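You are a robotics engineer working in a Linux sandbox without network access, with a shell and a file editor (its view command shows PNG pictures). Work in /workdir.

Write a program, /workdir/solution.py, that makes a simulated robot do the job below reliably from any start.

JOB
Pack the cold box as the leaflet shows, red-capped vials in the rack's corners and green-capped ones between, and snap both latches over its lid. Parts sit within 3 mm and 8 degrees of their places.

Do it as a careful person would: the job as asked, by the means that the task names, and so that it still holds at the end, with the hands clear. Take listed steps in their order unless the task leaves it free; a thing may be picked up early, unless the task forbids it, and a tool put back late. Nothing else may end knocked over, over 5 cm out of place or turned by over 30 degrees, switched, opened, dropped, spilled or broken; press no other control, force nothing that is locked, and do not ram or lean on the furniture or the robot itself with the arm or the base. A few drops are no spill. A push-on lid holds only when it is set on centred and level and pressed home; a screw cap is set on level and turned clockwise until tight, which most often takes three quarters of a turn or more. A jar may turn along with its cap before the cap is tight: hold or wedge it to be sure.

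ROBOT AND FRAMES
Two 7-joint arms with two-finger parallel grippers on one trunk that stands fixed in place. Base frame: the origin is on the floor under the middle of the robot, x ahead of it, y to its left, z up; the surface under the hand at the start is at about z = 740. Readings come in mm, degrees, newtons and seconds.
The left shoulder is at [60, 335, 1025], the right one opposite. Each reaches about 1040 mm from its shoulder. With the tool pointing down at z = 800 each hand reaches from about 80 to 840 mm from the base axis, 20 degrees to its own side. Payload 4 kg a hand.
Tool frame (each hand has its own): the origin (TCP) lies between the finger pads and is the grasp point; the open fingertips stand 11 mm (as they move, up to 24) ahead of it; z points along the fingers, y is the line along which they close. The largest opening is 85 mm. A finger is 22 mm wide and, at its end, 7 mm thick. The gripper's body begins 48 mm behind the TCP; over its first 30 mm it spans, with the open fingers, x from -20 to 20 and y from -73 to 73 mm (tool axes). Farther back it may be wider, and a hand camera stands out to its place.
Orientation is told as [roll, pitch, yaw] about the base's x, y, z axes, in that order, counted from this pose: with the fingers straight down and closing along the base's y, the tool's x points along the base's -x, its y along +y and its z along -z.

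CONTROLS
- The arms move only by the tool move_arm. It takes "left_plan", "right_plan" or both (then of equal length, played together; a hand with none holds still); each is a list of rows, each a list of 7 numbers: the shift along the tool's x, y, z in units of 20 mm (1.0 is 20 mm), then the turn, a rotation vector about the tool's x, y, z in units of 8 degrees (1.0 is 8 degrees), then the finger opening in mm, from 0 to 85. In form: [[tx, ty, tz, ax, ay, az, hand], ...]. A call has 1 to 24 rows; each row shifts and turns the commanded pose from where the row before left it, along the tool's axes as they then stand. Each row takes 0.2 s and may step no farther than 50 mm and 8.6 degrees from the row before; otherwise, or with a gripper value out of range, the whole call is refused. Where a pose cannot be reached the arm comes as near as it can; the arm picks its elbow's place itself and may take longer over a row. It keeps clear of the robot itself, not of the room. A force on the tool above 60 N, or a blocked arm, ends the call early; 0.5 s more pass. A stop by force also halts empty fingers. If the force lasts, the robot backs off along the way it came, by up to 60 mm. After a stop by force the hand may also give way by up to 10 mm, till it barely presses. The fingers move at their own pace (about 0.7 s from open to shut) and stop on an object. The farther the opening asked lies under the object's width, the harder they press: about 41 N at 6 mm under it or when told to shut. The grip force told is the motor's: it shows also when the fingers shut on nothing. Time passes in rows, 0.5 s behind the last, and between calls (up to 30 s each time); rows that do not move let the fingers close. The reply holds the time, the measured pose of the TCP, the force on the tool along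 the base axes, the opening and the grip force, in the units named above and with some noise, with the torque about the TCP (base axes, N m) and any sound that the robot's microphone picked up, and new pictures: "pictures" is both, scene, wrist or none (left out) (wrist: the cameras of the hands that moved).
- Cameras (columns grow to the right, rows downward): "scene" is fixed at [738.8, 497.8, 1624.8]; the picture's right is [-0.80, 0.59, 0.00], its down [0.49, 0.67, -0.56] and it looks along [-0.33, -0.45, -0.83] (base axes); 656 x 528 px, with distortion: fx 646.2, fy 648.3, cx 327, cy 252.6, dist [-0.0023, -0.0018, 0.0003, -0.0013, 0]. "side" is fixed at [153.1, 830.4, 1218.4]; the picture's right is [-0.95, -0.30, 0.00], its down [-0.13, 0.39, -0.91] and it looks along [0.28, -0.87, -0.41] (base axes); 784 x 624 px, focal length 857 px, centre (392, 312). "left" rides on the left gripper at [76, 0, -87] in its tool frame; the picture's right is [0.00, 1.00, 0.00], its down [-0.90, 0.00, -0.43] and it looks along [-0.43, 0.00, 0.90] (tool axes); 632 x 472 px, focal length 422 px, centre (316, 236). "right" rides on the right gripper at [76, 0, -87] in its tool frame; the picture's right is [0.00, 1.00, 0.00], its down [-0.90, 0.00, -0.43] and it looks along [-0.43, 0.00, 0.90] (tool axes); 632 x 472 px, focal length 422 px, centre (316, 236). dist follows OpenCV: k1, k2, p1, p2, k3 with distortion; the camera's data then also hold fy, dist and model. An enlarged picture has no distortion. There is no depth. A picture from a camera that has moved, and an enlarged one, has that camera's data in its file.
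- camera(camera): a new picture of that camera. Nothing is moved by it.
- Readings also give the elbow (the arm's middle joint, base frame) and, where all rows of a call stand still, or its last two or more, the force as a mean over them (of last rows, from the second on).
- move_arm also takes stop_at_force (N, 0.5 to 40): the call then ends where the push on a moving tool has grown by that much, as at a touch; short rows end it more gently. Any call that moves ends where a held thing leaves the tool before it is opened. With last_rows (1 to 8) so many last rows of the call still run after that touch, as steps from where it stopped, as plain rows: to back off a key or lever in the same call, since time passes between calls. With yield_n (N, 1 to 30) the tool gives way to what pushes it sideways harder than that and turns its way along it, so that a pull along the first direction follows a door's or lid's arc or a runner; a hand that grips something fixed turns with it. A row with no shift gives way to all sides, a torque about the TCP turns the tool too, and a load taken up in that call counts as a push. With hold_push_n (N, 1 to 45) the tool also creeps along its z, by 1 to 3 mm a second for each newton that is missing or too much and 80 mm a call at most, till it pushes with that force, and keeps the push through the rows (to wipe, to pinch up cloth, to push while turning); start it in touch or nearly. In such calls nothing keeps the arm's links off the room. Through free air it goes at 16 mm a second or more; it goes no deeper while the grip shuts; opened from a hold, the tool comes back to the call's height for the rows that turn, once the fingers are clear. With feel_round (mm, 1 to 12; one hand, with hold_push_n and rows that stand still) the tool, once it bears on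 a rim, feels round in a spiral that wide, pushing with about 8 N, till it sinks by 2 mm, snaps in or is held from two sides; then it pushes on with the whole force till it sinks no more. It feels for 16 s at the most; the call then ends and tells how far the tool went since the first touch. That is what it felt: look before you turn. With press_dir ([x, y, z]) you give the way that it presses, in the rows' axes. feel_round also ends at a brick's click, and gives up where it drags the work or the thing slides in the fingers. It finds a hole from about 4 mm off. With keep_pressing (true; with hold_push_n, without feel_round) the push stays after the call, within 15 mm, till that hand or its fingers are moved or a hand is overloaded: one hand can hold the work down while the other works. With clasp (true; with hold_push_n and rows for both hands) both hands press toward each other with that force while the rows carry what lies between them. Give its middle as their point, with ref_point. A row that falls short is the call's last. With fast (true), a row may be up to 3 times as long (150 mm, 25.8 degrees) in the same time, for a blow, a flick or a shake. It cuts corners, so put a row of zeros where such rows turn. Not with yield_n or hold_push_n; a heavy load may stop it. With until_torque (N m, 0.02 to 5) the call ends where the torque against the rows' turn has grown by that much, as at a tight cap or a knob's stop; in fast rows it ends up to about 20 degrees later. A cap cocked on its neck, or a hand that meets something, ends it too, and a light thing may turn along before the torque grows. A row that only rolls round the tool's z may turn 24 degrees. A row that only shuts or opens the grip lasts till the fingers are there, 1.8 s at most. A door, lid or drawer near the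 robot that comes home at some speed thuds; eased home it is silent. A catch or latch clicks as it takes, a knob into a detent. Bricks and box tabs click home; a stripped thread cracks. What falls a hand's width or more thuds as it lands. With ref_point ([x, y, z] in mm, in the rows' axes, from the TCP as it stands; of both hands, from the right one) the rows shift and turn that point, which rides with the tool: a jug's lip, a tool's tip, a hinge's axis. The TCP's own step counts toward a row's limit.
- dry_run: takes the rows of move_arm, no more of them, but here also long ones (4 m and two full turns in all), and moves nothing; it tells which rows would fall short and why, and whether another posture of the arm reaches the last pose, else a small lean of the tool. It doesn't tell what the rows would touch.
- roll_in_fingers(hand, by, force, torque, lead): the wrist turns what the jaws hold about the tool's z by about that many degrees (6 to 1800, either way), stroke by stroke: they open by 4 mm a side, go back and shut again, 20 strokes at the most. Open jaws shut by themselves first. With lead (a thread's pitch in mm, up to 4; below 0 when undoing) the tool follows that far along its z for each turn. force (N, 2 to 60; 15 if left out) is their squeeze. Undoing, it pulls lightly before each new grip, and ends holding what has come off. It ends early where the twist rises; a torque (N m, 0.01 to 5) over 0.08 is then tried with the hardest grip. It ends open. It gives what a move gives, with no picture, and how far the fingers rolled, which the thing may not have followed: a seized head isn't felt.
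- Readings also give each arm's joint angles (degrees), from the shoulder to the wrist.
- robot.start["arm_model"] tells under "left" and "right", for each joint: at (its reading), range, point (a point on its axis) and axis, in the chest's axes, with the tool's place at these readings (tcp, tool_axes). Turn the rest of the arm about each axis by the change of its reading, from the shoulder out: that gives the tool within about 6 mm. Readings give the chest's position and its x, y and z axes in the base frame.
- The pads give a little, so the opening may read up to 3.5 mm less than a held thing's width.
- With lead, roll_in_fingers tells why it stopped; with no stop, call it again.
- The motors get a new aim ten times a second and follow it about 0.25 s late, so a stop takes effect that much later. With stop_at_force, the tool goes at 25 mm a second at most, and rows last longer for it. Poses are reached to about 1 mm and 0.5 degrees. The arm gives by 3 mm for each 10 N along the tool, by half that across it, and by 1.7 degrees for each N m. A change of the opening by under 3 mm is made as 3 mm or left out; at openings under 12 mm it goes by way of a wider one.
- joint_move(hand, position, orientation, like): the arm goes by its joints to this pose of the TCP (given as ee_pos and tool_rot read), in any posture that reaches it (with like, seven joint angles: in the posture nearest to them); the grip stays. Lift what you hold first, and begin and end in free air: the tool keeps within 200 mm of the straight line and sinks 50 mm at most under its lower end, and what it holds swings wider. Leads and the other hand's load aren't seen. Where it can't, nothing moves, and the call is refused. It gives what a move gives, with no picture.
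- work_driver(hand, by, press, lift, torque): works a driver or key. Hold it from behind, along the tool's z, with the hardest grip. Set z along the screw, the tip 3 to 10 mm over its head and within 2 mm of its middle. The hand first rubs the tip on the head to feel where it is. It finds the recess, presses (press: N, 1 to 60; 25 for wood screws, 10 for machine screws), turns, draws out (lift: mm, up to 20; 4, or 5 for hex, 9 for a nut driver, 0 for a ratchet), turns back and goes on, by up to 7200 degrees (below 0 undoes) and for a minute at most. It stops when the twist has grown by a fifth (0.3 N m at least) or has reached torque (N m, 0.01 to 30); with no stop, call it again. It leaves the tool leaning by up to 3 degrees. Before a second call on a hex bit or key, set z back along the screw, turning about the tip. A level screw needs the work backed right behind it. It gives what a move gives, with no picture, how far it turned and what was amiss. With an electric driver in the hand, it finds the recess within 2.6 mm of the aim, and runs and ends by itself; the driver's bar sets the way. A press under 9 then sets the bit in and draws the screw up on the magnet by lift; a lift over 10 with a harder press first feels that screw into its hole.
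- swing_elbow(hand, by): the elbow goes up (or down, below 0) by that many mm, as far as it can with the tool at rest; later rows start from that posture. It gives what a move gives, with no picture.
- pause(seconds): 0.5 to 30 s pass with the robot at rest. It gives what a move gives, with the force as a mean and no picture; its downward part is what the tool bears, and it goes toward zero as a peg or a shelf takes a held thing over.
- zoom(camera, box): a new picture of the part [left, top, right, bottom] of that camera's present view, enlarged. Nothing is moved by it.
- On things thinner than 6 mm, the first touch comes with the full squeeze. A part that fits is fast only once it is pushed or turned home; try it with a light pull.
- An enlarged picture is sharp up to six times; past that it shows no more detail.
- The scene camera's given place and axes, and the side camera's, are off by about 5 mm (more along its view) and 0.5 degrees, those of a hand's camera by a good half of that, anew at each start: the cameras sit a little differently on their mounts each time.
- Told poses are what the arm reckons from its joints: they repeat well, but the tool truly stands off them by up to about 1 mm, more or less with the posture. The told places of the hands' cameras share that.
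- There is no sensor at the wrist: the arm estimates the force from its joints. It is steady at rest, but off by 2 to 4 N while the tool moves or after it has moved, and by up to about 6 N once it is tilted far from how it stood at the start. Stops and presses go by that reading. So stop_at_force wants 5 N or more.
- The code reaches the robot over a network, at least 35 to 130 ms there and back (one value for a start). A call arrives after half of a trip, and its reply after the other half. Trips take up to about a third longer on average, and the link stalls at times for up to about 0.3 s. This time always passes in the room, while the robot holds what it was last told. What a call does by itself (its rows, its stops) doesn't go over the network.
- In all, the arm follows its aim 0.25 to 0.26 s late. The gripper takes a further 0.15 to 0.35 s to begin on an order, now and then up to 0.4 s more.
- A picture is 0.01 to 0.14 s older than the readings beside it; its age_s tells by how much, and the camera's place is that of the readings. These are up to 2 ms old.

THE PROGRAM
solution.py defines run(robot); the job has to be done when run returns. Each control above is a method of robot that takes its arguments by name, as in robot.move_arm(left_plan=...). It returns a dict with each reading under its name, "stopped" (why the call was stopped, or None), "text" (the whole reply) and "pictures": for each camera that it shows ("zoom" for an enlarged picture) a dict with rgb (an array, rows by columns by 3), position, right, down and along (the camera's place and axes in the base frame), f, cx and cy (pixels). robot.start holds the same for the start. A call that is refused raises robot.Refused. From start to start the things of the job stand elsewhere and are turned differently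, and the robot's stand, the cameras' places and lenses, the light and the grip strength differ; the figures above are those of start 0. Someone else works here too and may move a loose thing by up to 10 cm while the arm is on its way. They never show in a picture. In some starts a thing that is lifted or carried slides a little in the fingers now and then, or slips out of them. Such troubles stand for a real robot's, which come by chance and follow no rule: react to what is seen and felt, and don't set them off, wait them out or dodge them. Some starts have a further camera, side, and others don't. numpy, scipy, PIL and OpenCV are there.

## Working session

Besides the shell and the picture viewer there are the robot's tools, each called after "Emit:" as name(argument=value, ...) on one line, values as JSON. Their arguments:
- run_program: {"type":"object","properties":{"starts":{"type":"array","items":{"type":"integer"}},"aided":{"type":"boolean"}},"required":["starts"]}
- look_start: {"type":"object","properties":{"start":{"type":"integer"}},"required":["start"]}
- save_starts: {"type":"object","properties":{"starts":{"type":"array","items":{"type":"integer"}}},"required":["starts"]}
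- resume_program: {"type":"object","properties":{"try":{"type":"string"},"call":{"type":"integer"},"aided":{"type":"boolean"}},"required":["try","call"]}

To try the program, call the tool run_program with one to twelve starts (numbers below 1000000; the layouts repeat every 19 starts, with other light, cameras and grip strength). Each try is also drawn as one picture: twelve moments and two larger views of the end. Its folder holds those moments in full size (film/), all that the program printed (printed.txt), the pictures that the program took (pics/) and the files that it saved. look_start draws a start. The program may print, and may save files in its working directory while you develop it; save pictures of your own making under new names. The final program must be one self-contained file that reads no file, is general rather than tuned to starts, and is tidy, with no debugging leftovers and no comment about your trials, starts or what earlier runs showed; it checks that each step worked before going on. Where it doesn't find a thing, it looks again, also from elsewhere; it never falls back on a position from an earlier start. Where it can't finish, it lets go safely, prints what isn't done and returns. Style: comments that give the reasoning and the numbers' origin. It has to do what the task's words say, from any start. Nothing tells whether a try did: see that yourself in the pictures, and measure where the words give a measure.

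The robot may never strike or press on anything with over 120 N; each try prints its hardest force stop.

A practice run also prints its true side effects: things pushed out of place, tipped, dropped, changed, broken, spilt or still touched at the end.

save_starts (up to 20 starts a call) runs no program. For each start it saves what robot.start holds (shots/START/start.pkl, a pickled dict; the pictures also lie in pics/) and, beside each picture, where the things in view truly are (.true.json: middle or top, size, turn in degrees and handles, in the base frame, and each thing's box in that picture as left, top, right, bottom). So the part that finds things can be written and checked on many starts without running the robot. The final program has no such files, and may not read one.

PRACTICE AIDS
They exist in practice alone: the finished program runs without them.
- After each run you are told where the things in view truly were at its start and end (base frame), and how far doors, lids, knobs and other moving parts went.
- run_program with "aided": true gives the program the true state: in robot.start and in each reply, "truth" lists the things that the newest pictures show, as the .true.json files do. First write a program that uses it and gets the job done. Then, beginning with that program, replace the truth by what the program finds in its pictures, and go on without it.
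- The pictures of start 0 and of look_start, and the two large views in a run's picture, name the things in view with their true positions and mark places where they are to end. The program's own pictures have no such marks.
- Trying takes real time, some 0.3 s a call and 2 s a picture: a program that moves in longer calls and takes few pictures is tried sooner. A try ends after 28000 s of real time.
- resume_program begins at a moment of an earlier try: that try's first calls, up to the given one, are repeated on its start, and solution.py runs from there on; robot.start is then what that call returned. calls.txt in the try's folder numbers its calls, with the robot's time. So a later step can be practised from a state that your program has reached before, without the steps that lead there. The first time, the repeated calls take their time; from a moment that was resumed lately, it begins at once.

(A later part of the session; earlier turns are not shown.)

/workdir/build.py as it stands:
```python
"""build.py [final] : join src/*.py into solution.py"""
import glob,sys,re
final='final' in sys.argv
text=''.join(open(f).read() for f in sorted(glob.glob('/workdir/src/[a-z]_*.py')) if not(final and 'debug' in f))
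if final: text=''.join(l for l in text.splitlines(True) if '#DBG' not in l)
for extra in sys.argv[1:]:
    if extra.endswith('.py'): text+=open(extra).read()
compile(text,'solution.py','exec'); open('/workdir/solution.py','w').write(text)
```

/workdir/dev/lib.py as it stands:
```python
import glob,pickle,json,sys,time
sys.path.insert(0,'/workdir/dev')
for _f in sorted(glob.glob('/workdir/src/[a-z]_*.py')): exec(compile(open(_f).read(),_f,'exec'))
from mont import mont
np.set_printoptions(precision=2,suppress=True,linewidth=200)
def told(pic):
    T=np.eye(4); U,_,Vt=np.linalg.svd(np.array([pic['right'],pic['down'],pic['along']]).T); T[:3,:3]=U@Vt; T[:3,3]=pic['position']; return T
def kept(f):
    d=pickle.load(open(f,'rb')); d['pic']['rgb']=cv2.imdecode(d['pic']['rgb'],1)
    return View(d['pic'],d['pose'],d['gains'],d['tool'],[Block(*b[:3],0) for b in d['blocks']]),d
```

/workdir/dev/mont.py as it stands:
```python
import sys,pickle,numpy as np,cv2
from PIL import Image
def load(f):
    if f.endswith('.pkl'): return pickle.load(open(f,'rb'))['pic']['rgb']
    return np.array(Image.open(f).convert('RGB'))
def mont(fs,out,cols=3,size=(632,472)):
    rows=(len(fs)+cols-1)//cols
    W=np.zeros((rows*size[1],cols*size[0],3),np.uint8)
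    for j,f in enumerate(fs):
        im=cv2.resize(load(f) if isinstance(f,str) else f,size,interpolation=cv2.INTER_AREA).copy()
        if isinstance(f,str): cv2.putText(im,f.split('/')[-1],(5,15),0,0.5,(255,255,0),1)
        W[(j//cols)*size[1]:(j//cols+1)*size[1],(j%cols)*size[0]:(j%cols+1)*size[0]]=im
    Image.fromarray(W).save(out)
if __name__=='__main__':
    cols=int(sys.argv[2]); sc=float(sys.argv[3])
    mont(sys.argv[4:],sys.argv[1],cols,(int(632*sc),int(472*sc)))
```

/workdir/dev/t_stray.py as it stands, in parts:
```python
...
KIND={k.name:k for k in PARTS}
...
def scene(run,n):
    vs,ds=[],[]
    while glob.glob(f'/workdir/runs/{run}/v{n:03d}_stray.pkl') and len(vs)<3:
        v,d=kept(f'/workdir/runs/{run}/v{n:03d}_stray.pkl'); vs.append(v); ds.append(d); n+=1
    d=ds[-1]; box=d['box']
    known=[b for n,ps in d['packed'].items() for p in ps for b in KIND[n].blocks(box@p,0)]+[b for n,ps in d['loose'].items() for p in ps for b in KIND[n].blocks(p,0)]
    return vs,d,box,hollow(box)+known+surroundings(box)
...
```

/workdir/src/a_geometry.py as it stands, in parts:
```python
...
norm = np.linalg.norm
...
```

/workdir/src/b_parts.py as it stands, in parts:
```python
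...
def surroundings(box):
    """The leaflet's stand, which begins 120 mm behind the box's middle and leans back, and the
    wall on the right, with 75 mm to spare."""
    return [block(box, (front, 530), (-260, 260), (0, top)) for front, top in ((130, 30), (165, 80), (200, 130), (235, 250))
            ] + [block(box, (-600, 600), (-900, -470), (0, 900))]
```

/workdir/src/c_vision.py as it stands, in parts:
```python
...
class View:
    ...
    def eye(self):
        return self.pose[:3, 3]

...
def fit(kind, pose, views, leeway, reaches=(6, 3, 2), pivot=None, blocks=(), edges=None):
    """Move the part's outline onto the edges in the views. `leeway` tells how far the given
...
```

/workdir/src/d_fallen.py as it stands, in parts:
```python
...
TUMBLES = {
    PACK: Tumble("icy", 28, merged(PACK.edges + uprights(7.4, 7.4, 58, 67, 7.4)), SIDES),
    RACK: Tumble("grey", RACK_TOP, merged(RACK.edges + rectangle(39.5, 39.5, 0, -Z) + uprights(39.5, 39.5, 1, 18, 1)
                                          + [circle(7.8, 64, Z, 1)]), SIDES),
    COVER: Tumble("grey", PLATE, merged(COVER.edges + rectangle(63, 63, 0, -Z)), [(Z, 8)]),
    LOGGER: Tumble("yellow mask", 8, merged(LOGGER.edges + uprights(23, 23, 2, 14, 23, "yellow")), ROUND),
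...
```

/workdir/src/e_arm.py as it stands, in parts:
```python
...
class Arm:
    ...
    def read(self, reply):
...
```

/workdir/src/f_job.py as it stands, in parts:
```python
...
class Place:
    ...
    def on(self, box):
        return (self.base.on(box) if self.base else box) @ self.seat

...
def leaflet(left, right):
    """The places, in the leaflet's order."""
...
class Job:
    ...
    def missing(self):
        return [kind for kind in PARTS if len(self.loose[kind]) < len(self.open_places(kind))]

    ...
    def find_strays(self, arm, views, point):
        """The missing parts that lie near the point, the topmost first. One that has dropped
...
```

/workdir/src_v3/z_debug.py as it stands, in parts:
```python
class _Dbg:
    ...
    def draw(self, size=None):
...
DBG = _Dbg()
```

```bash
cd /workdir; sed -n 1,360p src/f_job.py
```

```text
# ---------------------------------------------------------------- where the parts go

# How a part is held: the hand's lean, and how far the pads stand off the part's axis to that side.
Hold = namedtuple("Hold", "lean offset")
UPRIGHT = Hold(0, 0)
# Where a part's way down narrows: the height above its seat, the play to each side there, and
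# how far to keep outward.
Gap = namedtuple("Gap", "height play aside", defaults=(0,))


class Place:
    """arm:   the arm that fills it, the one on whose side such parts stand
    base:  the place of the part that carries it (None: the box); seat: its pose on that
    short: how far above the seat the part is let go
    hold:  how the hand leans toward the box's middle, to stay off the wall
    """

    def __init__(self, kind, arm, base, seat, gaps, short, hold=UPRIGHT):
        self.kind, self.arm, self.base, self.seat = kind, arm, base, seat
        self.gaps, self.short, self.hold = gaps, short, hold
        self.filled = False

    def on(self, box):
        return (self.base.on(box) if self.base else box) @ self.seat

    def outward(self, box):
        return box[:3, :3] @ unit(self.seat[:3, 3] * (1, 1, 0))

    def holds(self, box):
        """The ways to hold the part that the wrist allows here, each with the hand's yaw."""
        if self.hold is UPRIGHT:
            return {UPRIGHT: 90 * self.arm.side}
        yaw = math.degrees(math.atan2(*self.outward(box)[1::-1]))
        ways = {self.hold: yaw + 180, Hold(-self.hold.lean, -self.hold.offset): yaw}
        return {hold: yaw for hold, yaw in ways.items() if 25 < (yaw - self.arm.heading(box)) % 360 < 335}

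    def has(self, box, pose):
        """Whether a part at this pose sits here. Heights are seen less well than level positions."""
        return apart(pose, self.on(box)) < 3 and abs(pose[2, 3] - self.on(box)[2, 3]) < 4 and tilt_of(pose) < 8


def leaflet(left, right):
    """The places, in the leaflet's order."""
    # A pack keeps off the wall at the rim; past the ribs it keeps to it, since the wall can only guide.
    slot = Gap(RIM - FLOOR, 2.5, -2), Gap(POSTS - FLOOR, 1.2, -0.3), Gap(GUIDES - FLOOR, 0.9, 0.2)
    packs = [Place(PACK, left, None, turn(Z, yaw) @ shift(SLOT, 0, FLOOR), slot, 0, Hold(8, 4)) for yaw in (90, 0, 180, 270)]
    rack = Place(RACK, left, None, shift(z=FLOOR), (Gap(PACK.height, 3), Gap(GUIDES - FLOOR, 0.8)), 0)
    # A vial is let go 10 mm into its hole, before the fingers come down on the packs.
    vials = [Place(kind, arm, rack, shift(i * PITCH, j * PITCH, HOLE_FLOOR), [Gap(RACK_TOP - HOLE_FLOOR, 0.5)], 5, hold)
             for kind, arm, hold, holes in ((RED, right, Hold(15, 5), ((1, 1), (-1, 1), (-1, -1), (1, -1))),
                                            (GREEN, left, Hold(8, 0), ((1, 0), (0, 1), (-1, 0), (0, -1))))
             for i, j in holes]
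    cover = Place(COVER, left, None, shift(z=POSTS), [Gap(RIM - POSTS, 1)], -0.5)
    logger = Place(LOGGER, right, cover, shift(z=PLATE), [Gap(RING_TOP - PLATE, 0.5)], -0.5)
    lid = Place(LID, right, None, shift(z=RIM - PLUG), [Gap(PLUG, 0.8)], -1)
    return [*packs, rack, *vials, cover, logger, lid]


def grasp_pose(kind, pose, yaw, hold):
    return (shift(*pose[:3, 3]) @ turn(Z, yaw) @ shift(hold.offset, 0, kind.tips) @ hand(0, hold.lean)
            @ shift(z=-fingertip(kind.width)))


def hang(kind, held):
    """How far a held part reaches from the TCP, whichever way the hand turns."""
    return norm(apply(held, kind.body(3)), axis=1).max()


def squared(pose, ground):
    """A pose found for the box, with its x away from the robot."""
    return shift(*pose[:2, 3], ground) @ turn(Z, wrap(yaw_of(pose), 90))


# ---------------------------------------------------------------- the job

class Job:
    def __init__(self, robot):
        self.robot = robot
        self.left, self.right = self.arms = Arm(robot, "left"), Arm(robot, "right")
        self.active = self.left
        self.places = leaflet(self.left, self.right)
        self.unlatched = [self.right, self.left]
        self.box = None
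        self.fixed = []                                # blocks for the room
        self.loose = {kind: [] for kind in PARTS}      # where the parts on the mat were last seen
        self.strays = []                               # (kind, pose) of parts that don't stand on it
        self.vacated = {}                              # where a part of each kind was last taken from
        self.overview = []                             # the latest views of the whole mat
        self.setbacks = 0                              # since the last step that worked

    def open_places(self, kind=None):
        return [place for place in self.places if not place.filled and kind in (None, place.kind)]

    def contents(self, arm, margin=1.0, but=None):
        """Blocks for the box and what is packed in it."""
        return hollow(arm.box) + [part for place in self.places if place.filled and place is not but
                                  for part in place.kind.blocks(place.on(arm.box), margin)]

    def obstacles(self, arm, latches_from=0.0, but=None):
        """Blocks for everything known. For a hand that comes from above, the latches reach down to the mat."""
        parts = self.strays + [(kind, pose) for kind in PARTS for pose in self.loose[kind]]
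        return (self.contents(arm, 0) + open_latches(arm.box, latches_from) + self.fixed
                + [part for kind, pose in parts if pose is not but for part in kind.blocks(pose, 0)])

    def above(self, below=25.0):
        """The TCP's height at which what hangs that far below it clears the box by 22 mm."""
        return self.box[2, 3] + RIM + 22 + below

    def park(self, arm):
        """Off to the arm's own side, out of the other's way."""
        goal = shift(np.clip(self.box[0, 3] - 70, 380, 520), self.box[1, 3] + 330 * arm.side, 1060) @ hand(90 * arm.side)
        if not arm.is_at(goal):
            arm.travel(goal, self.above())

    def has_room(self, arm, points, across=120):
        """Whether points lie on the arm's side, or so little across that it clears the parked one."""
        return apply(inv(self.box), points)[..., 1] * arm.side > -across

    def use(self, arm):
        self.park(self.right if arm is self.left else self.left)
        self.active = arm
        return arm

    def look_at(self, arm, point, distance, yaws, leans):
        """A view of the point, in the first of these ways that the arm can take; None if in none.
        After a setback the hand is turned a little differently, so that it doesn't see the same again."""
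        for lean in leans:
            for yaw in yaws + RANDOM.uniform(-20, 20, len(yaws)) * (self.setbacks > 0):
                goal = pose_to_see(point, yaw, lean, distance)
                if arm.reaches(goal) and gap(apply(goal, gripper_points(85)), self.fixed).min() > 10:
                    arm.order = 85.0
                    arm.travel(goal, self.above())
                    return arm.look()
        return None

    def look_down_on(self, arm, point, distance):
        """A view from straight above the point, or as nearly so as the arm can."""
        view = self.look_at(arm, point, distance, arm.side * np.array([90, 45, 135, 0, 180]), (15, 5, -5, -15))
        if view is None:
            raise Trouble(f"the {arm.name} arm cannot look at {np.round(point[:2])}")
        return view

    def look_round(self, arm, point):
        """Views of the point from three sides, each about 20 degrees off the vertical."""
        views = [self.look_at(arm, point, 290, arm.heading(shift(*point)) + arm.side * (yaw + np.array([0, -30, 30])), (3, -8, 15))
                 for yaw in (60, 160, 260)]
        return [view for view in views if view]

    # ------------------------------------------------------------ finding the box

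    def find_box(self):
        """Roughly, from the fixed cameras or, failing that, by sweeping the left hand over the table."""
        ground = 748.0      # the table at about 740 and its mat; calibration measures it

        def views():
            for name in ("scene", "side"):
                if name in self.robot.start["pictures"]:
                    picture = self.robot.camera(camera=name)["pictures"][name]
                    DBG.calls += 1  #DBG
                    pose = shift(*picture["position"])
                    pose[:3, :3] = np.array([picture[axis] for axis in ("right", "down", "along")]).T
                    yield View(picture, pose, white_balance(picture["rgb"]))
            for x, y in ((520, 60), (480, -60), (380, 200), (560, 200), (380, 0)):
                self.left.move(shift(x, y, 1130) @ hand(90, 15))
                yield self.left.look()

        for view in views():
            for found in detect(view, BOX, ground, (520, 0), 420, doubt=4):
                DBG.snap("box"); DBG.log("box", found.pose[:3, 3], yaw_of(found.pose), found[1:])  #DBG
                self.box = squared(found.pose, ground)
                self.fixed = self.fixed or surroundings(self.box)
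                return
        raise Trouble("the cold box was not found")

    def calibrate(self, arm):
        """Find the camera's true mount and the box's pose from four views of the liner's rim.
        The leans all bring the wrist toward the shoulder, so a far box stays in reach. The
        steps aside tell a rolled camera from a turned box."""
        self.use(arm)
        for _ in range(3):
            views, poses = [], []
            for yaw, lean, distance, aside in ((90, 12, 270, 45), (10, -12, 240, 0), (90, 0, 235, -45), (180, 15, 235, 0)):
                goal = pose_to_see(apply(self.box, (0, 0, LINER)), yaw * arm.side, lean, distance)
                arm.travel(goal @ shift(y=-aside * arm.side), self.above())
                if not views:
                    arm.gains = white_balance(arm.look().picture["rgb"])
                view = arm.look()
                DBG.keep("cal", view)  #DBG
                for found in detect(view, BOX, self.box[2, 3], self.box[:2, 3]):
                    self.box = squared(found.pose, self.box[2, 3])
                    views.append(view)
                    poses.append(fit(BOX, squared(found.pose, found.pose[2, 3]), [view], (3, 3, 3, 1, 1, 1), (2,)).pose)
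            if len(views) == 4 and self.solve_mount(arm, views, poses):
                return
        raise Trouble(f"the {arm.name} camera could not be calibrated")

    def solve_mount(self, arm, views, poses):
        """The unknowns are the mount, the box's pose and each view's own small error, every one
        in units of how far it is expected to be off."""
        sightings = [sight(view, BOX, pose, 2) for view, pose in zip(views, poses)]

        def solution(p):
            return (NOMINAL_MOUNT @ twist(p[:6] * (3, 3, 3, 0.3, 0.3, 0.3)),
                    self.box @ shift(*(20 * p[6:9])) @ turn(Z, 5 * p[9]))

        def residuals(p):
            mount, box = solution(p)
            for view, error in zip(views, p[10:].reshape(-1, 6)):
                view.pose = view.tool @ twist(error * (0.25, 0.25, 0.25, 0.05, 0.05, 0.05)) @ mount
            # An edge is found to 0.4 pixels; one that is much farther off is some other edge.
            return np.r_[np.arcsinh(misses(sightings, box) / 0.4), p]

        solved = least_squares(residuals, np.zeros(10 + 6 * len(views)), method="lm", max_nfev=400)
        DBG.log("mount", arm.name, untwist(inv(NOMINAL_MOUNT) @ solution(solved.x)[0]).round(2).tolist(), "own", abs(solved.x[10:]).max().round(1), np.percentile(abs(solved.fun), [50, 90]).round(2).tolist(), solution(solved.x)[1][:3, 3], round(yaw_of(solution(solved.x)[1]), 2))  #DBG
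        # Views that disagree mean that the box was moved between them.
        if abs(solved.x[10:]).max() > 5 or np.percentile(abs(solved.fun), 90) > 1.8:
            return False
        arm.mount, arm.box = solution(solved.x)
        self.box = arm.box
        return True

    def refit_box(self, arm, view, blocks=()):
        """Update the box's pose from a view; gives whether the box is in it where it was thought to be."""
        for far, reaches in ((2, (5, 2)), (8, (14, 7, 3, 2))):
            found = fit(BOX, arm.box, [view], level_leeway(BOX, far, 1), reaches, blocks=blocks)
            DBG.snap("box"); DBG.log("box refit", untwist(inv(arm.box) @ found.pose)[[0, 1, 2, 5]].round(2).tolist(), np.round(found[1:], 2).tolist())  #DBG
            if found.quality >= 0.7 and found.seen >= 20:
                arm.box = self.box = found.pose
                return True
        return False

    def follow_box(self, arm):
        """Measure the box anew, wherever it has been moved to; gives whether it could be seen."""
        for distance in (240, 390, 240):
            view = self.look_at(arm, apply(self.box, (0, 0, LINER)), distance, arm.side * np.array([90, 135]), (0, 15))
            if view and self.refit_box(arm, view):
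                return True
            for found in detect(view, BOX, arm.box[2, 3], self.box[:2, 3]) if view else []:
                arm.box = self.box = squared(found.pose, arm.box[2, 3])
        return False

    # ------------------------------------------------------------ keeping count of the parts

    def note_parts(self, view):
        """Bring the list of loose parts up to date with a view; gives those seen in it."""
        blocks, seen = BOX.blocks(self.box), {}
        middle = view.eye + view.pose[:3, 2] * (self.box[2, 3] - view.eye[2]) / view.pose[2, 2]
        span = min(380, 0.9 * (view.eye[2] - self.box[2, 3]))
        for kind in PARTS:
            wanted = len(self.open_places(kind))
            seen[kind] = [f.pose for f in detect(view, kind, self.box[2, 3], middle, span, blocks)][:wanted] if wanted else []
            # A part that this view doesn't show is still an obstacle, unless it has turned up elsewhere.
            rest = [pose for pose in self.loose[kind] if all(apart(pose, new) > 14 for new in seen[kind])]
            rest.sort(key=lambda pose: bool(view.sees(apply(pose, [(0, 0, kind.height)]), blocks, 20)[0]))
            self.loose[kind] = (seen[kind] + rest)[:wanted]
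        return seen

    def forget(self, kind, pose):
        self.loose[kind] = [other for other in self.loose[kind] if apart(other, pose) > 14]

    def missing(self):
        return [kind for kind in PARTS if len(self.loose[kind]) < len(self.open_places(kind))]

    def take_stock(self):
        """Look the whole mat over afresh, then go after the parts that don't stand on it."""
        last = np.r_[self.active.pose[:2, 3], self.box[2, 3] + 30]
        self.loose, self.overview = {kind: [] for kind in PARTS}, []
        for arm in (self.right, self.left):
            self.follow_box(self.use(arm))
            for x, y in ((-120, 110), (-50, 290)):
                self.overview.append(self.look_down_on(arm, apply(self.box, (x, y * arm.side, 0)), 390))
                self.note_parts(self.overview[-1])
                DBG.keep("survey", self.overview[-1])  #DBG
        DBG.log("survey", {k.name: [(*p[:3, 3].round().tolist(), round(yaw_of(p))) for p in v] for k, v in self.loose.items()})  #DBG
        # Begin under where the hand last was. The other points lie in the box and round it, a search's width apart.
        points = apply(self.box, [(0, 0, 30)] + [(x, y, 30) for x in (-150, 40) for y in (-330, -130, 130, 330)])
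        points, effort = [last] + sorted(points, key=lambda point: norm(point - last)), 0
        while points and self.missing() and effort < 16:
            point = points.pop(0)
            arm = self.arm_for(point, effort)
            views = self.look_round(arm, point)
            for view in views:
                self.note_parts(view)
            strays = self.find_strays(arm, views, point)
            if strays:
                kind, pose = self.retrieve(arm, strays)
                effort += 3 if any(pose is other for _, other in strays) else 1
                points[:0] = np.r_[kind.middle(pose)[:2], point[2]], point
        self.strays = [(kind, pose) for kind, pose in self.strays if kind in self.missing()]

    def arm_for(self, point, turn_number):
        """The arm on the point's side; over the box, the arms take turns."""
        arms = [arm for arm in self.arms if self.has_room(arm, point, 70)]
        return self.use(arms[turn_number % len(arms)])

    def find_strays(self, arm, views, point):
        """The missing parts that lie near the point, the topmost first. One that has dropped
        into a place of its kind is done."""
        for view in views: self.keep(arm, view, "stray", point=point, stray=[k.name for k in self.missing()], strays=[(k.name, p) for k, p in self.strays])  #DBG
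        before, found = self.strays, []
        self.strays = [(kind, pose) for kind, pose in before if norm((kind.middle(pose) - point)[:2]) > 130]
        for kind in self.missing():
            for _ in range(len(self.open_places(kind)) - len(self.loose[kind])):
                likely = [place.on(arm.box) for place in self.open_places(kind)] + [p for k, p in before if k is kind]
                pose = find_fallen(kind, views, point, arm.box[2, 3], self.obstacles(arm, 50), likely)
                if pose is None:
                    break
                fit(kind, pose, views[-1:], np.zeros(6), (2,), edges=TUMBLES[kind].edges); DBG.snap("stray"); DBG.log("STRAY", kind.name, arm.name, apply(inv(arm.box), kind.middle(pose)), round(tilt_of(pose)))  #DBG
                seated = [place for place in self.open_places(kind) if place.has(arm.box, pose)]
                if seated:
                    seated[0].filled = True
                else:
                    found.append((kind, pose))
                    self.strays.append(found[-1])
        return sorted(found, key=lambda stray: -stray[0].middle(stray[1])[2])

    def retrieve(self, arm, strays):
        """Bring one of the strays to a free spot, upright or a step nearer to that; gives it with its new pose."""
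        for kind, pose in strays:
            # Off the mat, a part lies 8 mm lower.
            blocks, ground = self.obstacles(arm, but=pose), min(arm.box[2, 3], apply(pose, kind.body(7))[:, 2].min())
            room_at = bare_mat(self.overview, self.box, self.vacated)
            grasps = plan_grasps(kind, pose, blocks, ground,
                                 lambda tools: arm.reaches(tools, 170) & self.has_room(arm, tools[:, :3, 3], 150))
            for grasp in grasps[:8]:
                clear = self.above(hang(kind, grasp.held))
                for berth in self.berths(arm, kind, grasp, blocks, room_at)[:4]:
                    over, down = raised(grasp.tool, clear), berth @ inv(grasp.held)
                    if not arm.can_go(over, grasp.tool, over, raised(down, clear), down):
                        continue
                    if not self.move_aside(arm, kind, grasp, berth):
                        return kind, pose
                    self.strays = [stray for stray in self.strays if stray[1] is not pose]
                    self.strays += [(kind, berth)] * bool(tilt_of(berth) > 1)
                    return kind, berth
        return strays[0]

    def berths(self, arm, kind, grasp, blocks, room_at):
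        """Poses on bare mat in which the part can be set down, and taken again; best first."""
        rest = righting(grasp.up)
        body = apply(rest, kind.body(7))
        rest = shift(*-np.r_[body[:, :2].mean(0), body[:, 2].min()]) @ rest
        hands = [inv(grasp.held)]
        if tilt_of(rest) > 1:
            # It has to lie so that the next grasp can stand it up: at 45 degrees over its top end.
            yaw, top = math.degrees(math.atan2(*rest[1::-1, 2])), apply(rest, (0, 0, kind.height)) + 15 * Z
            hands += [inv(rest) @ shift(*top) @ hand(*way) for way in ((yaw, 45), (yaw + 180, -45))]
        spots = arm.box @ twist([(x, y, 0, 0, 0, 0) for x in range(-300, 100, 10) for y in range(-420, 500, 10)])
        packer = self.open_places(kind)[0].arm
        spots = spots[(room_at(spots[:, :3, 3]) > 15) & packer.reaches(spots @ hand(90 * packer.side), 200)
                      & self.has_room(arm, spots[:, :3, 3], 105) & self.has_room(packer, spots[:, :3, 3], 105)]
        poses = np.vstack([spots @ turn(Z, yaw) @ rest for yaw in range(0, 360, 30)])
        poses = poses[np.all([arm.reaches(poses @ tool, 200, 25) for tool in hands], 0)]
        room = room_at(apply(poses, kind.body(7))).min(1)
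        # More than 25 mm of room is of no use; then a short way and a small turn decide.
        marks = (np.minimum(room, 25) - norm(poses[:, :3, 3] - grasp.tool[:3, 3], axis=1) / 50
                 - abs(arm.yaw(poses @ hands[0]) - arm.yaw(grasp.tool)) / 30 + RANDOM.random(len(poses)))
        poses = poses[room > 3][np.argsort(-marks[room > 3])]
        around = np.vstack([kind.body(7), *(apply(tool, gripper_points(grasp.width + 12)) for tool in hands)])
```

```bash
cd /workdir; sed -n 360,700p src/f_job.py
```

```text
        around = np.vstack([kind.body(7), *(apply(tool, gripper_points(grasp.width + 12)) for tool in hands)])
        DBG.log("berths", len(poses), room.max(initial=0))  #DBG
        for first in range(0, len(poses), 100):
            batch = poses[first:first + 100]
            batch = batch[gap(apply(batch, around), blocks).min(1) > 8]
            if len(batch):
                return batch[::5]
        return []

    def move_aside(self, arm, kind, grasp, berth):
        """Take a part with a planned grasp and set it down at the berth; gives whether the fingers got it."""
        DBG.log("aside", kind.name, "w", grasp.width, "open", round(grasp.opening), "up", grasp.up, "lean", round(180 - tilt_of(grasp.tool)), "to", apply(inv(arm.box), berth[:3, 3]), round(180 - tilt_of(berth @ inv(grasp.held))))  #DBG
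        arm.order = grasp.opening
        arm.travel(raised(grasp.tool, self.above()), self.above())
        if arm.move(shift(z=20) @ grasp.tool, step=5, touch=8):
            arm.settle(shift(z=20) @ grasp.tool, (0, 0, fingertip(grasp.width)), 0.5)
            arm.move(shift(z=grasp.tool[2, 3] - arm.pose[2, 3]) @ arm.pose, step=3, touch=8)
        DBG.log("down", untwist(inv(grasp.tool) @ arm.pose), arm.force); self.keep(arm, arm.look(), "aside")  #DBG
        if arm.pose[2, 3] > grasp.tool[2, 3] + 8 or not arm.close_on(kind, grasp.width):
            arm.move(raised(arm.pose, self.above()), step=15)
            return False
        arm.held, arm.berth = inv(arm.pose) @ grasp.tool @ grasp.held, berth
        self.lift(arm)
        self.check_load(arm, arm.look(), TUMBLES[kind].edges)
        self.set_down(arm)
        return True

    def set_down(self, arm):
        """Put the held part down at its berth, by touch."""
        down, clear = arm.berth @ inv(arm.held), self.above(hang(arm.holding, arm.held))
        arm.travel(raised(down, clear), clear)
        if arm.move(shift(z=12) @ down, step=5, touch=8):
            arm.move(shift(z=-2) @ down, step=2, touch=7)
        DBG.log("set down", untwist(inv(arm.berth) @ arm.load), arm.force); self.keep(arm, arm.look(), "down")  #DBG
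        self.let_go(arm, 12)

    def let_go(self, arm, wider):
        arm.holding = None
        arm.grip(min(85, arm.width + wider))
        arm.move(shift(z=15) @ arm.pose, raised(shift(z=30) @ arm.pose, self.above()), step=25)

    def keep(self, arm, view, tag, **more):  #DBG
        DBG.keep(tag, view, kind=arm.holding and arm.holding.name, held=arm.held, box=arm.box, packed={k.name: [p.on(np.eye(4)) for p in self.places if p.filled and p.kind is k] for k in PARTS}, loose={k.name: v for k, v in self.loose.items()}, arm=arm.name, **more)  #DBG

    # ------------------------------------------------------------ taking a part

    def best_grasp(self, arm, kind, pose, holds):
        """The hand's yaw and hold with the most room; of those with 12 mm, the one nearest to its
        present yaw. None if the part is hemmed in or out of reach."""
        yaws = yaw_of(pose) + np.array([0, 180]) if kind is PACK else np.arange(0, 360, 15)
        ways = [(yaw, hold) for hold in holds for yaw in yaws]
        tools = np.array([grasp_pose(kind, pose, *way) for way in ways])
        room = gap(apply(tools, gripper_points(kind.width + 12)), self.obstacles(arm, but=pose)).min(1)
        top = apply(pose, [(0, 0, kind.height)])
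        in_sight = [not hidden(eye, top, BOX.blocks(self.box, 9))[0] for eye in (tools @ arm.mount)[:, :3, 3]]
        able = (room > 0) & in_sight & arm.reaches(tools, 130) & self.has_room(arm, top)
        marks = np.minimum(room, 12) - abs(arm.yaw(tools) - arm.yaw(arm.pose)) / 60 - 100 * ~able
        DBG.room = room[marks.argmax()]  #DBG
        return ways[marks.argmax()] if able.any() else None

    def pick_up(self, arm, kind, pose, view, yaw, hold):
        """Close the fingers on the part that the view shows at this pose; gives whether they have it."""
        arm.order = kind.width + 12
        views, blocks = [view], BOX.blocks(self.box)
        # Someone may move it while the arm is on its way: look again from just above and from beside it.
        for rise in (kind.height - kind.tips + 22, 0):
            goal = shift(z=rise) @ grasp_pose(kind, pose, yaw, hold)
            if rise:
                arm.travel(goal, self.above())
            elif not arm.move(goal, step=5, touch=10):
                return False
            views.append(arm.look())
            found = fit(kind, pose, views[-1:], level_leeway(kind, 2), blocks=blocks)
            DBG.snap("pick"); DBG.log("pick", rise, found.pose[:3, 3], round(yaw_of(found.pose), 1), np.round(found[1:], 2).tolist())  #DBG
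            DBG.keep("pick", views[-1], kind=kind.name, item=found.pose)  #DBG
            if found.quality < 0.5 or apart(found.pose, pose) > 5:
                return False
            pose = fit(kind, found.pose, views, level_leeway(kind, 2, 3), (3, 2), blocks=blocks).pose
        arm.settle(grasp_pose(kind, pose, yaw, hold), (0, 0, fingertip(kind.width)), 0.7)
        if not arm.close_on(kind, kind.width):
            return False
        self.forget(kind, pose)
        # Shutting has brought the part to the middle between the pads; it still stands upright.
        held = inv(arm.pose) @ pose
        arm.held, arm.berth = shift(y=-apply(held, (0, 0, kind.tips + 3))[1]) @ held, pose
        found = fit(kind, arm.load, [arm.look()], level_leeway(kind, 1), (4, 2), blocks=blocks)
        DBG.snap("closed"); DBG.log("grasped", untwist(inv(arm.load) @ found.pose), np.round(found[1:], 2).tolist())  #DBG
        arm.held = inv(arm.pose) @ found.pose
        return True

    def take(self, arm, kind, holds):
        """Get a part of this kind into the fingers; gives the hold. The one nearest to the box
        goes first, so that it isn't carried over the others."""
        failed = []
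        for _ in range(7):
            known = sorted(self.loose[kind], key=lambda pose: apart(pose, self.box))
            if not known:
                raise Trouble(f"no {kind.name} stands within reach")
            handy = [pose for pose in known if sum(apart(pose, other) < 14 for other in failed) < 2
                     and self.best_grasp(arm, kind, pose, holds)]
            if handy:
                view = self.look_down_on(self.use(arm), handy[0][:3, 3], 270)
                DBG.keep("look", view, kind=kind.name)  #DBG
                seen = [pose for pose in self.note_parts(view)[kind] if apart(pose, handy[0]) < 60]
                if seen:
                    pose = min(seen, key=lambda pose: apart(pose, handy[0]))
                    way = self.best_grasp(arm, kind, pose, holds)
                    DBG.log("grasp", kind.name, pose[:3, 3], round(yaw_of(pose), 1), way and (round(way[0]), *way[1]), round(DBG.room, 1))  #DBG
                    if way and self.pick_up(arm, kind, pose, view, *way):
                        return way[1]
                    arm.move(raised(arm.pose, self.above()), step=25)
                    failed.append(pose)
                    continue
                failed.append(handy[0])
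            else:
                # Hemmed in, out of reach or not quite upright: bring it to a better spot first.
                point = apply(known[0], (0, 0, 30))
                helper = self.arm_for(point, 0)
                self.forget(kind, known[0])
                self.strays.append((kind, known[0]))
                strays = self.find_strays(helper, self.look_round(helper, point), point)
                if strays:
                    self.retrieve(helper, strays)
                failed = []
            self.take_stock()
        raise Trouble(f"the {kind.name} could not be taken")

    def lift(self, arm):
        """Raise the held part above the box; one that lies under an open latch is drawn out first."""
        goals, side = [shift(z=12) @ arm.pose], apply(inv(arm.box), arm.load[:3, 3])[1]
        body, away = apply(arm.load, arm.holding.body(15)), arm.box[:3, 1] * np.sign(side)
        way = next(d for d in range(0, 200, 4) if abs(side) < 83 or gap(body + d * away, open_latches(arm.box, 0)).min() > 7)
        arm.move(*goals, *[shift(*(way * away)) @ goals[0]] * (way > 0), step=8)
        arm.move(shift(z=self.above(0) - apply(arm.load, arm.holding.body(3))[:, 2].min()) @ arm.pose, step=25)

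    # ------------------------------------------------------------ putting it in

    def check_load(self, arm, view, edges=None):
        """See how the part lies in the fingers now. Between the pads it can slide two ways and
        turn two ways. The pose known so far is kept unless another explains clearly more edges."""
        kind = arm.holding
        if kind in CLOSE_UP:
            view = arm.look_closer(view, apply(arm.load, [(x, y, z) for x in (-18, 18) for y in (-18, 18) for z in (-4, 40)]))
            self.keep(arm, view, "zoom")  #DBG
        pads = arm.pose @ shift(z=fingertip(arm.width) - 4)
        upright = pads[:3, :3].T @ arm.load[:3, 2]
        pads = pads @ turn(Y, math.degrees(math.atan2(upright[0], upright[2])))
        leeway = (3, 0.4, 3, 0.5, 4, 4 if kind.period else 0)
        options = dict(pivot=pads, blocks=self.contents(arm), edges=edges or CLOSE_UP.get(kind))
        best = still = fit(kind, arm.load, [view], np.zeros(6), (2,), **options)
        for x, tip in ((0, 0), (-3, 0), (3, 0), (0, -7), (0, 7), (-3, -7), (3, 7), (3, -7), (-3, 7)):
            if best.quality > 0.85 and best.seen > 0.8 * still.shown:
                break
            found = fit(kind, pads @ shift(x) @ turn(Y, tip) @ inv(pads) @ arm.load, [view], leeway, (8, 4, 2), **options)
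            if found.quality > 0.6 and found.quality * found.seen > best.quality * best.seen * (1.25 if best is still else 1):
                best = found
                DBG.snap("slid")  #DBG
        if best is still: fit(kind, arm.load, [view], np.zeros(6), (2,), **options); DBG.snap("load")  #DBG
        DBG.log("load", round(still.quality, 2), still.shown, *([] if best is still else ["SLID", untwist(inv(arm.load) @ best.pose), np.round(best[1:], 2).tolist()]), arm.opening)  #DBG
        arm.held = inv(arm.pose) @ best.pose

    def measure_base(self, arm, base, view):
        """The rack and the cover have play in the box, so their holes and ring are measured anew."""
        found = fit(base.kind, base.on(arm.box), [view], level_leeway(base.kind, 0.7, 0.3), (5, 3, 2),
                    blocks=self.contents(arm, but=base) + arm.holding.blocks(arm.load),
                    edges=COVER.edges[:2] if base.kind is COVER else None)
        DBG.snap("base"); DBG.log("base", untwist(inv(arm.box) @ found.pose)[[0, 1, 2, 5]].round(2).tolist(), np.round(found[1:], 2).tolist())  #DBG
        if found.quality > 0.6:
            base.seat = inv(arm.box) @ found.pose

    def seat_of(self, arm, place, yaw):
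        """Where the held part belongs, turned so that the hand comes nearest to this yaw."""
        seat, period = place.on(arm.box), place.kind.period
        lacking = wrap(yaw - yaw_of(seat @ inv(arm.held)))
        return seat @ turn(Z, lacking - wrap(lacking, period) if period else lacking)

    def lower(self, arm, place, seat, feel):
        """Let the part down to its seat, lining it up 3 mm above each narrow gap; gives whether it
        got there. With `feel`, a part that lands on an edge feels round for the way in."""
        def lacking():
            return arm.load[2, 3] - seat[2, 3] - place.short

        for narrows in place.gaps:
            goal = shift(*(narrows.aside * place.outward(arm.box) + (narrows.height + 3) * Z)) @ seat @ inv(arm.held)
            if not arm.move(goal, step=5, touch=8):
                break
            arm.settle(goal, arm.held[:3, 3], narrows.play / 2)
        else:
            arm.move(shift(z=-lacking()) @ arm.pose, step=3, touch=7)
        DBG.log("lowered", untwist(inv(seat) @ arm.load), arm.force)  #DBG
        if feel and lacking() > 3:
            arm.feel_down()
            if lacking() < -1:
                arm.move(shift(z=-lacking()) @ arm.pose, step=3)
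            DBG.log("lowered", untwist(inv(seat) @ arm.load), arm.force)  #DBG
        return lacking() <= 3

    def put(self, arm, place, yaw):
        """Carry the held part over its place, measure everything from there, and let it down."""
        self.lift(arm)
        arm.berth = shift(*(arm.load - arm.berth)[:2, 3]) @ arm.berth
        # A pack leaves its holder behind, which is no place to set anything down.
        if place.kind is not PACK:
            self.vacated[place.kind] = arm.berth
        for attempt in range(4):
            hover = raised(self.seat_of(arm, place, yaw), self.above(0)) @ inv(arm.held)
            arm.travel(hover, hover[2, 3])
            view = arm.look()
            self.keep(arm, view, "hover")  #DBG
            self.check_load(arm, view)
            if place.kind not in (COVER, LID) and not self.refit_box(arm, view, place.kind.blocks(arm.load)):
                raise Trouble("the box is not where it was")
            if place.base:
                self.measure_base(arm, place.base, view)
            if self.lower(arm, place, self.seat_of(arm, place, yaw), attempt > 1):
                # The fingers open only as far as the neighbours leave room.
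                return self.let_go(arm, 4.5)
            self.keep(arm, arm.look(), "blocked")  #DBG
            arm.move(raised(arm.pose, hover[2, 3]), step=15)
        raise Trouble(f"the {place.kind.name} did not go in")

    def fill(self, place):
        arm, kind = self.use(place.arm), place.kind
        # Cover and lid hide the box when they are over it, so it is measured before they are taken.
        if kind in (COVER, LID) and not self.follow_box(arm):
            raise Trouble("the box was not seen")
        holds = place.holds(self.box)
        self.put(arm, place, holds[self.take(arm, kind, holds)])
        view = arm.look()
        self.keep(arm, view, "placed")  #DBG
        found = fit(kind, place.on(arm.box), [view], level_leeway(kind, 1, 2), (5, 3, 2), blocks=self.contents(arm))
        DBG.snap("placed"); DBG.log("placed", untwist(inv(place.on(arm.box)) @ found.pose), np.round(found[1:], 2).tolist())  #DBG
        # Down in the box, half of a part's outline may be lost in shadow; an empty place has next to none.
        if found.quality < 0.35 or not place.has(arm.box, found.pose):
            raise Trouble(f"the {kind.name} does not sit in its place")
        place.filled = True

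    # ------------------------------------------------------------ the latches

    def snap_latch(self, arm):
        """Swing the latch on the arm's side up with shut fingers; past 75 degrees it snaps over
        by itself. Gives whether it was heard to click."""
        def corner_at(outward, up):
            # The fingers point at the box, 25 degrees down; this is their upper front corner.
            # They are rolled by 15 degrees to keep the last joint off its stop.
            return (arm.box @ shift(0, arm.side * outward, up) @ hand(90 * arm.side, 65) @ turn(Z, -15 * arm.side)
                    @ shift(-11, 0, -fingertip(0)))

        def toward(angle):
            return np.array([math.cos(math.radians(angle)), math.sin(math.radians(angle))])

        # The lip rides 10 mm behind that corner, on its own arc: pushed straight up it would jam.
        arc = [HINGE + LIP * toward(a) - 10 * toward(max(a, 25)) for a in np.linspace(-56, 84, 15)]
        lid = self.places[-1]
        self.park(self.use(arm))
        # In this posture the elbow stays high, and away from the wall.
        arm.swing_to(corner_at(152, 230), [0, 38, 22, 100, -68, 92, 128])
        arm.order, arm.heard = 0.0, []
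        for _ in range(3):
            arm.move(corner_at(160, 165))
            view = arm.look()
            found = fit(LID, lid.on(arm.box), [view], level_leeway(LID, 3, 0.5), (8, 4, 2))
            DBG.snap("lid"); DBG.log("lid", untwist(inv(lid.on(arm.box)) @ found.pose), np.round(found[1:], 2).tolist()); self.keep(arm, view, "latch")  #DBG
            if found.quality > 0.6:
                arm.box = self.box = found.pose @ inv(lid.seat)
            if arm.move(corner_at(152, 41), corner_at(105, 41), step=8, touch=15):
                arm.send(arm.rows([corner_at(*point) for point in arc]), stop_at_force=20)
                DBG.log("latch", apply(inv(arm.box) @ arm.pose, (11, 0, 24.5)), arm.force, arm.heard)  #DBG
            if any("click" in sound for sound in arm.heard):
                self.unlatched.remove(arm)
            _, _, up = apply(inv(arm.box) @ arm.pose, (11, 0, fingertip(0)))
            arm.move(corner_at(155, up), corner_at(155, 150), step=15)
            self.keep(arm, arm.look(), "latched")  #DBG
            if arm not in self.unlatched:
                break
        arm.go_home()

    # ------------------------------------------------------------ the whole

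    def stand_back(self):
        """Put down what is still held, and lift the hands clear."""
        for arm in self.arms:
            if arm.holding:
                self.set_down(arm)
            if self.box is not None and arm.pose[2, 3] < self.above() - 2:
                arm.move(raised(arm.pose, self.above()), step=5, touch=15)

    def work(self):
        """Do what is still to do. After a setback it starts over from what the cameras then show."""
        self.stand_back()
        if any(arm.box is None for arm in self.arms):
            for arm in self.arms:
                arm.go_home()
            self.find_box()
            for arm in self.arms:
                self.calibrate(arm)
        if self.open_places():
            self.take_stock()
        while self.open_places():
            self.fill(self.open_places()[0])
            self.setbacks = 0
        for arm in list(self.unlatched):
            self.snap_latch(arm)
        if self.unlatched:
            raise Trouble("a latch did not click")

    def give_up(self):
        """Leave the hands empty and clear, and tell what is left to do."""
        def clear(arm):
            arm.go_home()
            if arm.holding:
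                arm.move(shift(z=-400) @ arm.pose, step=5, touch=8)
                self.let_go(arm, 12)

        for step in (self.stand_back, lambda: clear(self.left), lambda: clear(self.right)):
            try:
                step()
            except (Trouble, self.robot.Refused) as trouble:
                print("While standing back:", trouble)
        undone = [place.kind.name for place in self.open_places()] + [arm.name + " latch" for arm in self.unlatched]
        print("Not done:", ", ".join(undone) or "clearing the hands")


def run(robot):
    job = Job(robot)
    while job.setbacks < 5:
        try:
            return job.work()
        except (Trouble, robot.Refused) as trouble:
            job.setbacks += 1
            print("Setback:", trouble)
            DBG.log("SETBACK", trouble, job.active.pose[:3, 3], None if job.box is None else apply(inv(job.box), job.active.pose[:3, 3]))  #DBG
    job.give_up()
```

```bash
cd /workdir; python3 build.py; cat dev/t_stray.py; echo ----; cat dev/test_det.py; echo ----; cat dev/story.sh; echo ---; cat dev/pics.py; ls runs | tail -15
```

```text
"""t_stray.py rundir n : redo find_fallen on the stray views that begin at vNNN"""
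exec(open('/workdir/dev/lib.py').read())
KIND={k.name:k for k in PARTS}
DBG.log=lambda *a: print(*a)
def scene(run,n):
    vs,ds=[],[]
    while glob.glob(f'/workdir/runs/{run}/v{n:03d}_stray.pkl') and len(vs)<3:
        v,d=kept(f'/workdir/runs/{run}/v{n:03d}_stray.pkl'); vs.append(v); ds.append(d); n+=1
    d=ds[-1]; box=d['box']
    known=[b for n,ps in d['packed'].items() for p in ps for b in KIND[n].blocks(box@p,0)]+[b for n,ps in d['loose'].items() for p in ps for b in KIND[n].blocks(p,0)]
    return vs,d,box,hollow(box)+known+surroundings(box)
def show(kind,pose,vs,name):
    ims=[]
    for v in vs:
        fit(kind,pose,[v],np.zeros(6),(2,),edges=TUMBLES[kind].edges); ims.append(DBG.draw())
    cv2.imwrite(name,np.hstack(ims)[...,::-1])
if __name__=='__main__' and len(sys.argv)>2:
    import resource
    vs,d,box,blocks=scene(sys.argv[1],int(sys.argv[2])); kind=KIND[d['stray']]
    t0=time.time(); pose=find_fallen(kind,vs,np.array(d['point']),box[2,3],blocks+open_latches(box,50),[])
    print(kind.name,time.time()-t0,resource.getrusage(0).ru_maxrss//1000,'MB')
    cv2.imwrite('/tmp/views.png',np.hstack([v.picture['rgb'] for v in vs])[...,::-1])
    if pose is not None:
        print(apply(inv(box)@pose,(0,0,kind.height/2)),tilt_of(pose)); show(kind,pose,vs,'/tmp/stray.png')
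----
exec(open('/workdir/dev/lib.py').read())
import collections
bad=[];st=collections.Counter();t0=time.time()
for s in range(int(sys.argv[1]),int(sys.argv[2])):
    d=pickle.load(open(f'/workdir/shots/{s}/start.pkl','rb'))
    tr={}
    for f in glob.glob(f'/workdir/shots/{s}/pics/*.true.json'):
        for t in json.load(open(f))['things']: tr[tuple(t['centre'])]=t
    tr=list(tr.values()); b=[t for t in tr if 'box' in t['name'] and 'cold' in t['name']][0]
    B=shift(*b['centre'][:2],748)@turn(Z,b['yaw']+90)
    for h in('left','right'):
        tool=shift(*d[h+'_ee_pos'])@hand(0); pic=d['pictures'][h]
        v=View(pic,told(pic),white_balance(pic['rgb']),tool,finger_blocks(tool,85,1))
        for k in (BOX,)+PARTS:
            blocks=[] if k is BOX else BOX.blocks(B)
            res=detect(v,k,748,tool[:2,3]+[20,0],330,blocks)
            T=[t for t in tr if k.name in t['name']]
            if k is LID:
                st[k.name,'found',h]+=len(res); continue
            for r in res:
                if not any(norm(r.pose[:2,3]-t['centre'][:2])<12 and (not k.period or abs(wrap(yaw_of(r.pose)-t['yaw']-(90 if k is PACK else 0),k.period))<4) for t in T):
                    st[k.name,'false']+=1; fit(k,r.pose,[v],[0]*6,(2,),blocks=blocks); im=DBG.draw(); cv2.putText(im,f'F {s}{h} {k.name} {r.quality:.2f}',(3,20),0,.7,(255,255,0),2); bad.append(im)
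            for t in T:
                P=shift(*t['centre'][:2],748)@turn(Z,t['yaw']+(90 if k is PACK else 0)); hx,hy=k.solids[0][:2]
                if k is BOX: hx=hy=66
                if v.sees(apply(P,[(a*hx,c*hy,k.pattern[1]) for a in(-1,1) for c in(-1,1)]),blocks,8).all():
                    ok=any(norm(r.pose[:2,3]-t['centre'][:2])<12 for r in res); st[k.name,'hit' if ok else 'miss']+=1
                    if not ok:
                        r=fit(k,P,[v],level_leeway(k,8,5),(7,4,2),blocks=blocks); im=DBG.draw(); cv2.putText(im,f'M {s}{h} {k.name} {r.quality:.2f}',(3,20),0,.7,(255,255,0),2); bad.append(im)
print(sorted(st.items()),time.time()-t0)
if bad: mont(bad[:32],'/workdir/pics/m.png',8,(230,230))
----
#!/bin/bash
grep -E "LET FALL|SETBACK|STRAY|aside|set down|grasps|LOST|SHORT|TRUE.*tilt ([1-9][0-9]+|[6-9])|felt" $1/log.txt | cut -c1-${2:-170} | sed -e 's/-capped vial//; s/temperature //; s/coolant //'
---
import sys,pickle,cv2,numpy as np,glob
ims=[]
for f in sys.argv[1:]:
    d=pickle.load(open(glob.glob(f+'*')[0],'rb')); im=cv2.imdecode(d['pic']['rgb'],1)[...,::-1].copy(); im=cv2.resize(im,(632,472)); cv2.putText(im,f[-22:],(5,15),0,.5,(0,255,255),1); ims.append(im)
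while len(ims)%2: ims.append(ims[0]*0)
cv2.imwrite('/tmp/p.png',np.vstack([np.hstack(ims[i:i+2]) for i in range(0,len(ims),2)]))
020_start27
020_start28
020_start6
021_start10
021_start12
021_start13
021_start15
021_start16
021_start17
021_start2
021_start3
021_start4
021_start7
021_start8
021_start9
```

```bash
cd /workdir; cat dev/lib.py | head -40; cat > dev/t_strays.py <<'E'
"""t_strays.py rundir n [n...] : redo Job.find_strays on the stray views that begin at vNNN"""
exec(open('/workdir/dev/t_stray.py').read().split("if __name__")[0])
import resource
class FakeArm:
    name='x'; holding=None; held=None
def job_of(run,n):
    vs,d,box,_=scene(run,n)
    arm=FakeArm(); arm.box=box
    job=Job.__new__(Job); job.places=leaflet(arm,arm) if False else None
    l,r=FakeArm(),FakeArm(); l.box=r.box=box
    job.places=leaflet(l,r); job.box=box; job.fixed=surroundings(box); job.strays=[]; job.vacated={}
    job.loose={KIND[k]:list(v) for k,v in d['loose'].items()}
    for name,ps in d['packed'].items():
        for p in ps:
            pl=min((q for q in job.places if q.kind is KIND[name] and not q.filled),key=lambda q:norm((q.on(np.eye(4))-p)[:3,3]))
            pl.filled=True
            if pl.base is None: pl.seat=p
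    job.keep=lambda *a,**k:None
    return job,l,vs,d
if __name__=='__main__':
  for n in sys.argv[2:]:
    job,arm,vs,d=job_of(sys.argv[1],int(n)); t0=time.time()
    print('missing',[k.name for k in job.missing()])
    st=job.find_strays(arm,vs,np.array(d['point']))
    print(len(st),'strays',round(time.time()-t0),'s',resource.getrusage(0).ru_maxrss//1000,'MB')
    rows=[np.hstack([cv2.resize(v.picture['rgb'],(400,300)) for v in vs])]
    for kind,pose in st:
        ims=[]
        for v in vs: fit(kind,pose,[v],np.zeros(6),(2,),edges=TUMBLES[kind].edges); ims.append(DBG.draw())
        rows.append(np.hstack(ims))
    cv2.imwrite(f'/tmp/stray{n}.png',np.vstack(rows)[...,::-1])
E
mkdir -p /tmp/w; cd /tmp/w; (OMP_NUM_THREADS=1 python3 /workdir/dev/t_strays.py 021_start13 20 153 > /tmp/o1.txt 2>&1 &) ; OMP_NUM_THREADS=1 python3 /workdir/dev/test_det.py 0 12 2>&1 | tail -3; sleep 20; cat /tmp/o1.txt
```

```text
import glob,pickle,json,sys,time
sys.path.insert(0,'/workdir/dev')
for _f in sorted(glob.glob('/workdir/src/[a-z]_*.py')): exec(compile(open(_f).read(),_f,'exec'))
from mont import mont
np.set_printoptions(precision=2,suppress=True,linewidth=200)
def told(pic):
    T=np.eye(4); U,_,Vt=np.linalg.svd(np.array([pic['right'],pic['down'],pic['along']]).T); T[:3,:3]=U@Vt; T[:3,3]=pic['position']; return T
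def kept(f):
    d=pickle.load(open(f,'rb')); d['pic']['rgb']=cv2.imdecode(d['pic']['rgb'],1)
    return View(d['pic'],d['pose'],d['gains'],d['tool'],[Block(*b[:3],0) for b in d['blocks']]),d
[(('cold box', 'hit'), 3), (('coolant pack', 'hit'), 16), (('green-capped vial', 'hit'), 39), (('inner cover', 'hit'), 11), (('lid', 'found', 'left'), 0), (('lid', 'found', 'right'), 12), (('red-capped vial', 'hit'), 33), (('temperature logger', 'hit'), 2), (('vial rack', 'hit'), 7)] 71.01789593696594
missing ['coolant pack']
fallen coolant pack q1.00/322/t70 q1.00/322/t71 q1.00/321/t70 q1.00/307/t70
STRAY coolant pack x [-127.8   208.91   22.55] 70
fallen coolant pack q0.96/230/t66 q0.92/228/t66 q0.81/249/t90 q0.81/248/t90
STRAY coolant pack x [-138.05  258.53   21.9 ] 66
fallen coolant pack q0.97/224/t88 q0.97/223/t91 q0.97/223/t90 q0.97/223/t89
STRAY coolant pack x [-137.72  315.85   13.28] 88
fallen coolant pack 
3 strays 64 s 182 MB
missing ['green-capped vial']
fallen green-capped vial q0.55/142/t23 q0.54/141/t23 q0.54/139/t23 q0.52/138/t22
STRAY green-capped vial x [-21.16   0.94  50.64] 23
1 strays 12 s 192 MB
```

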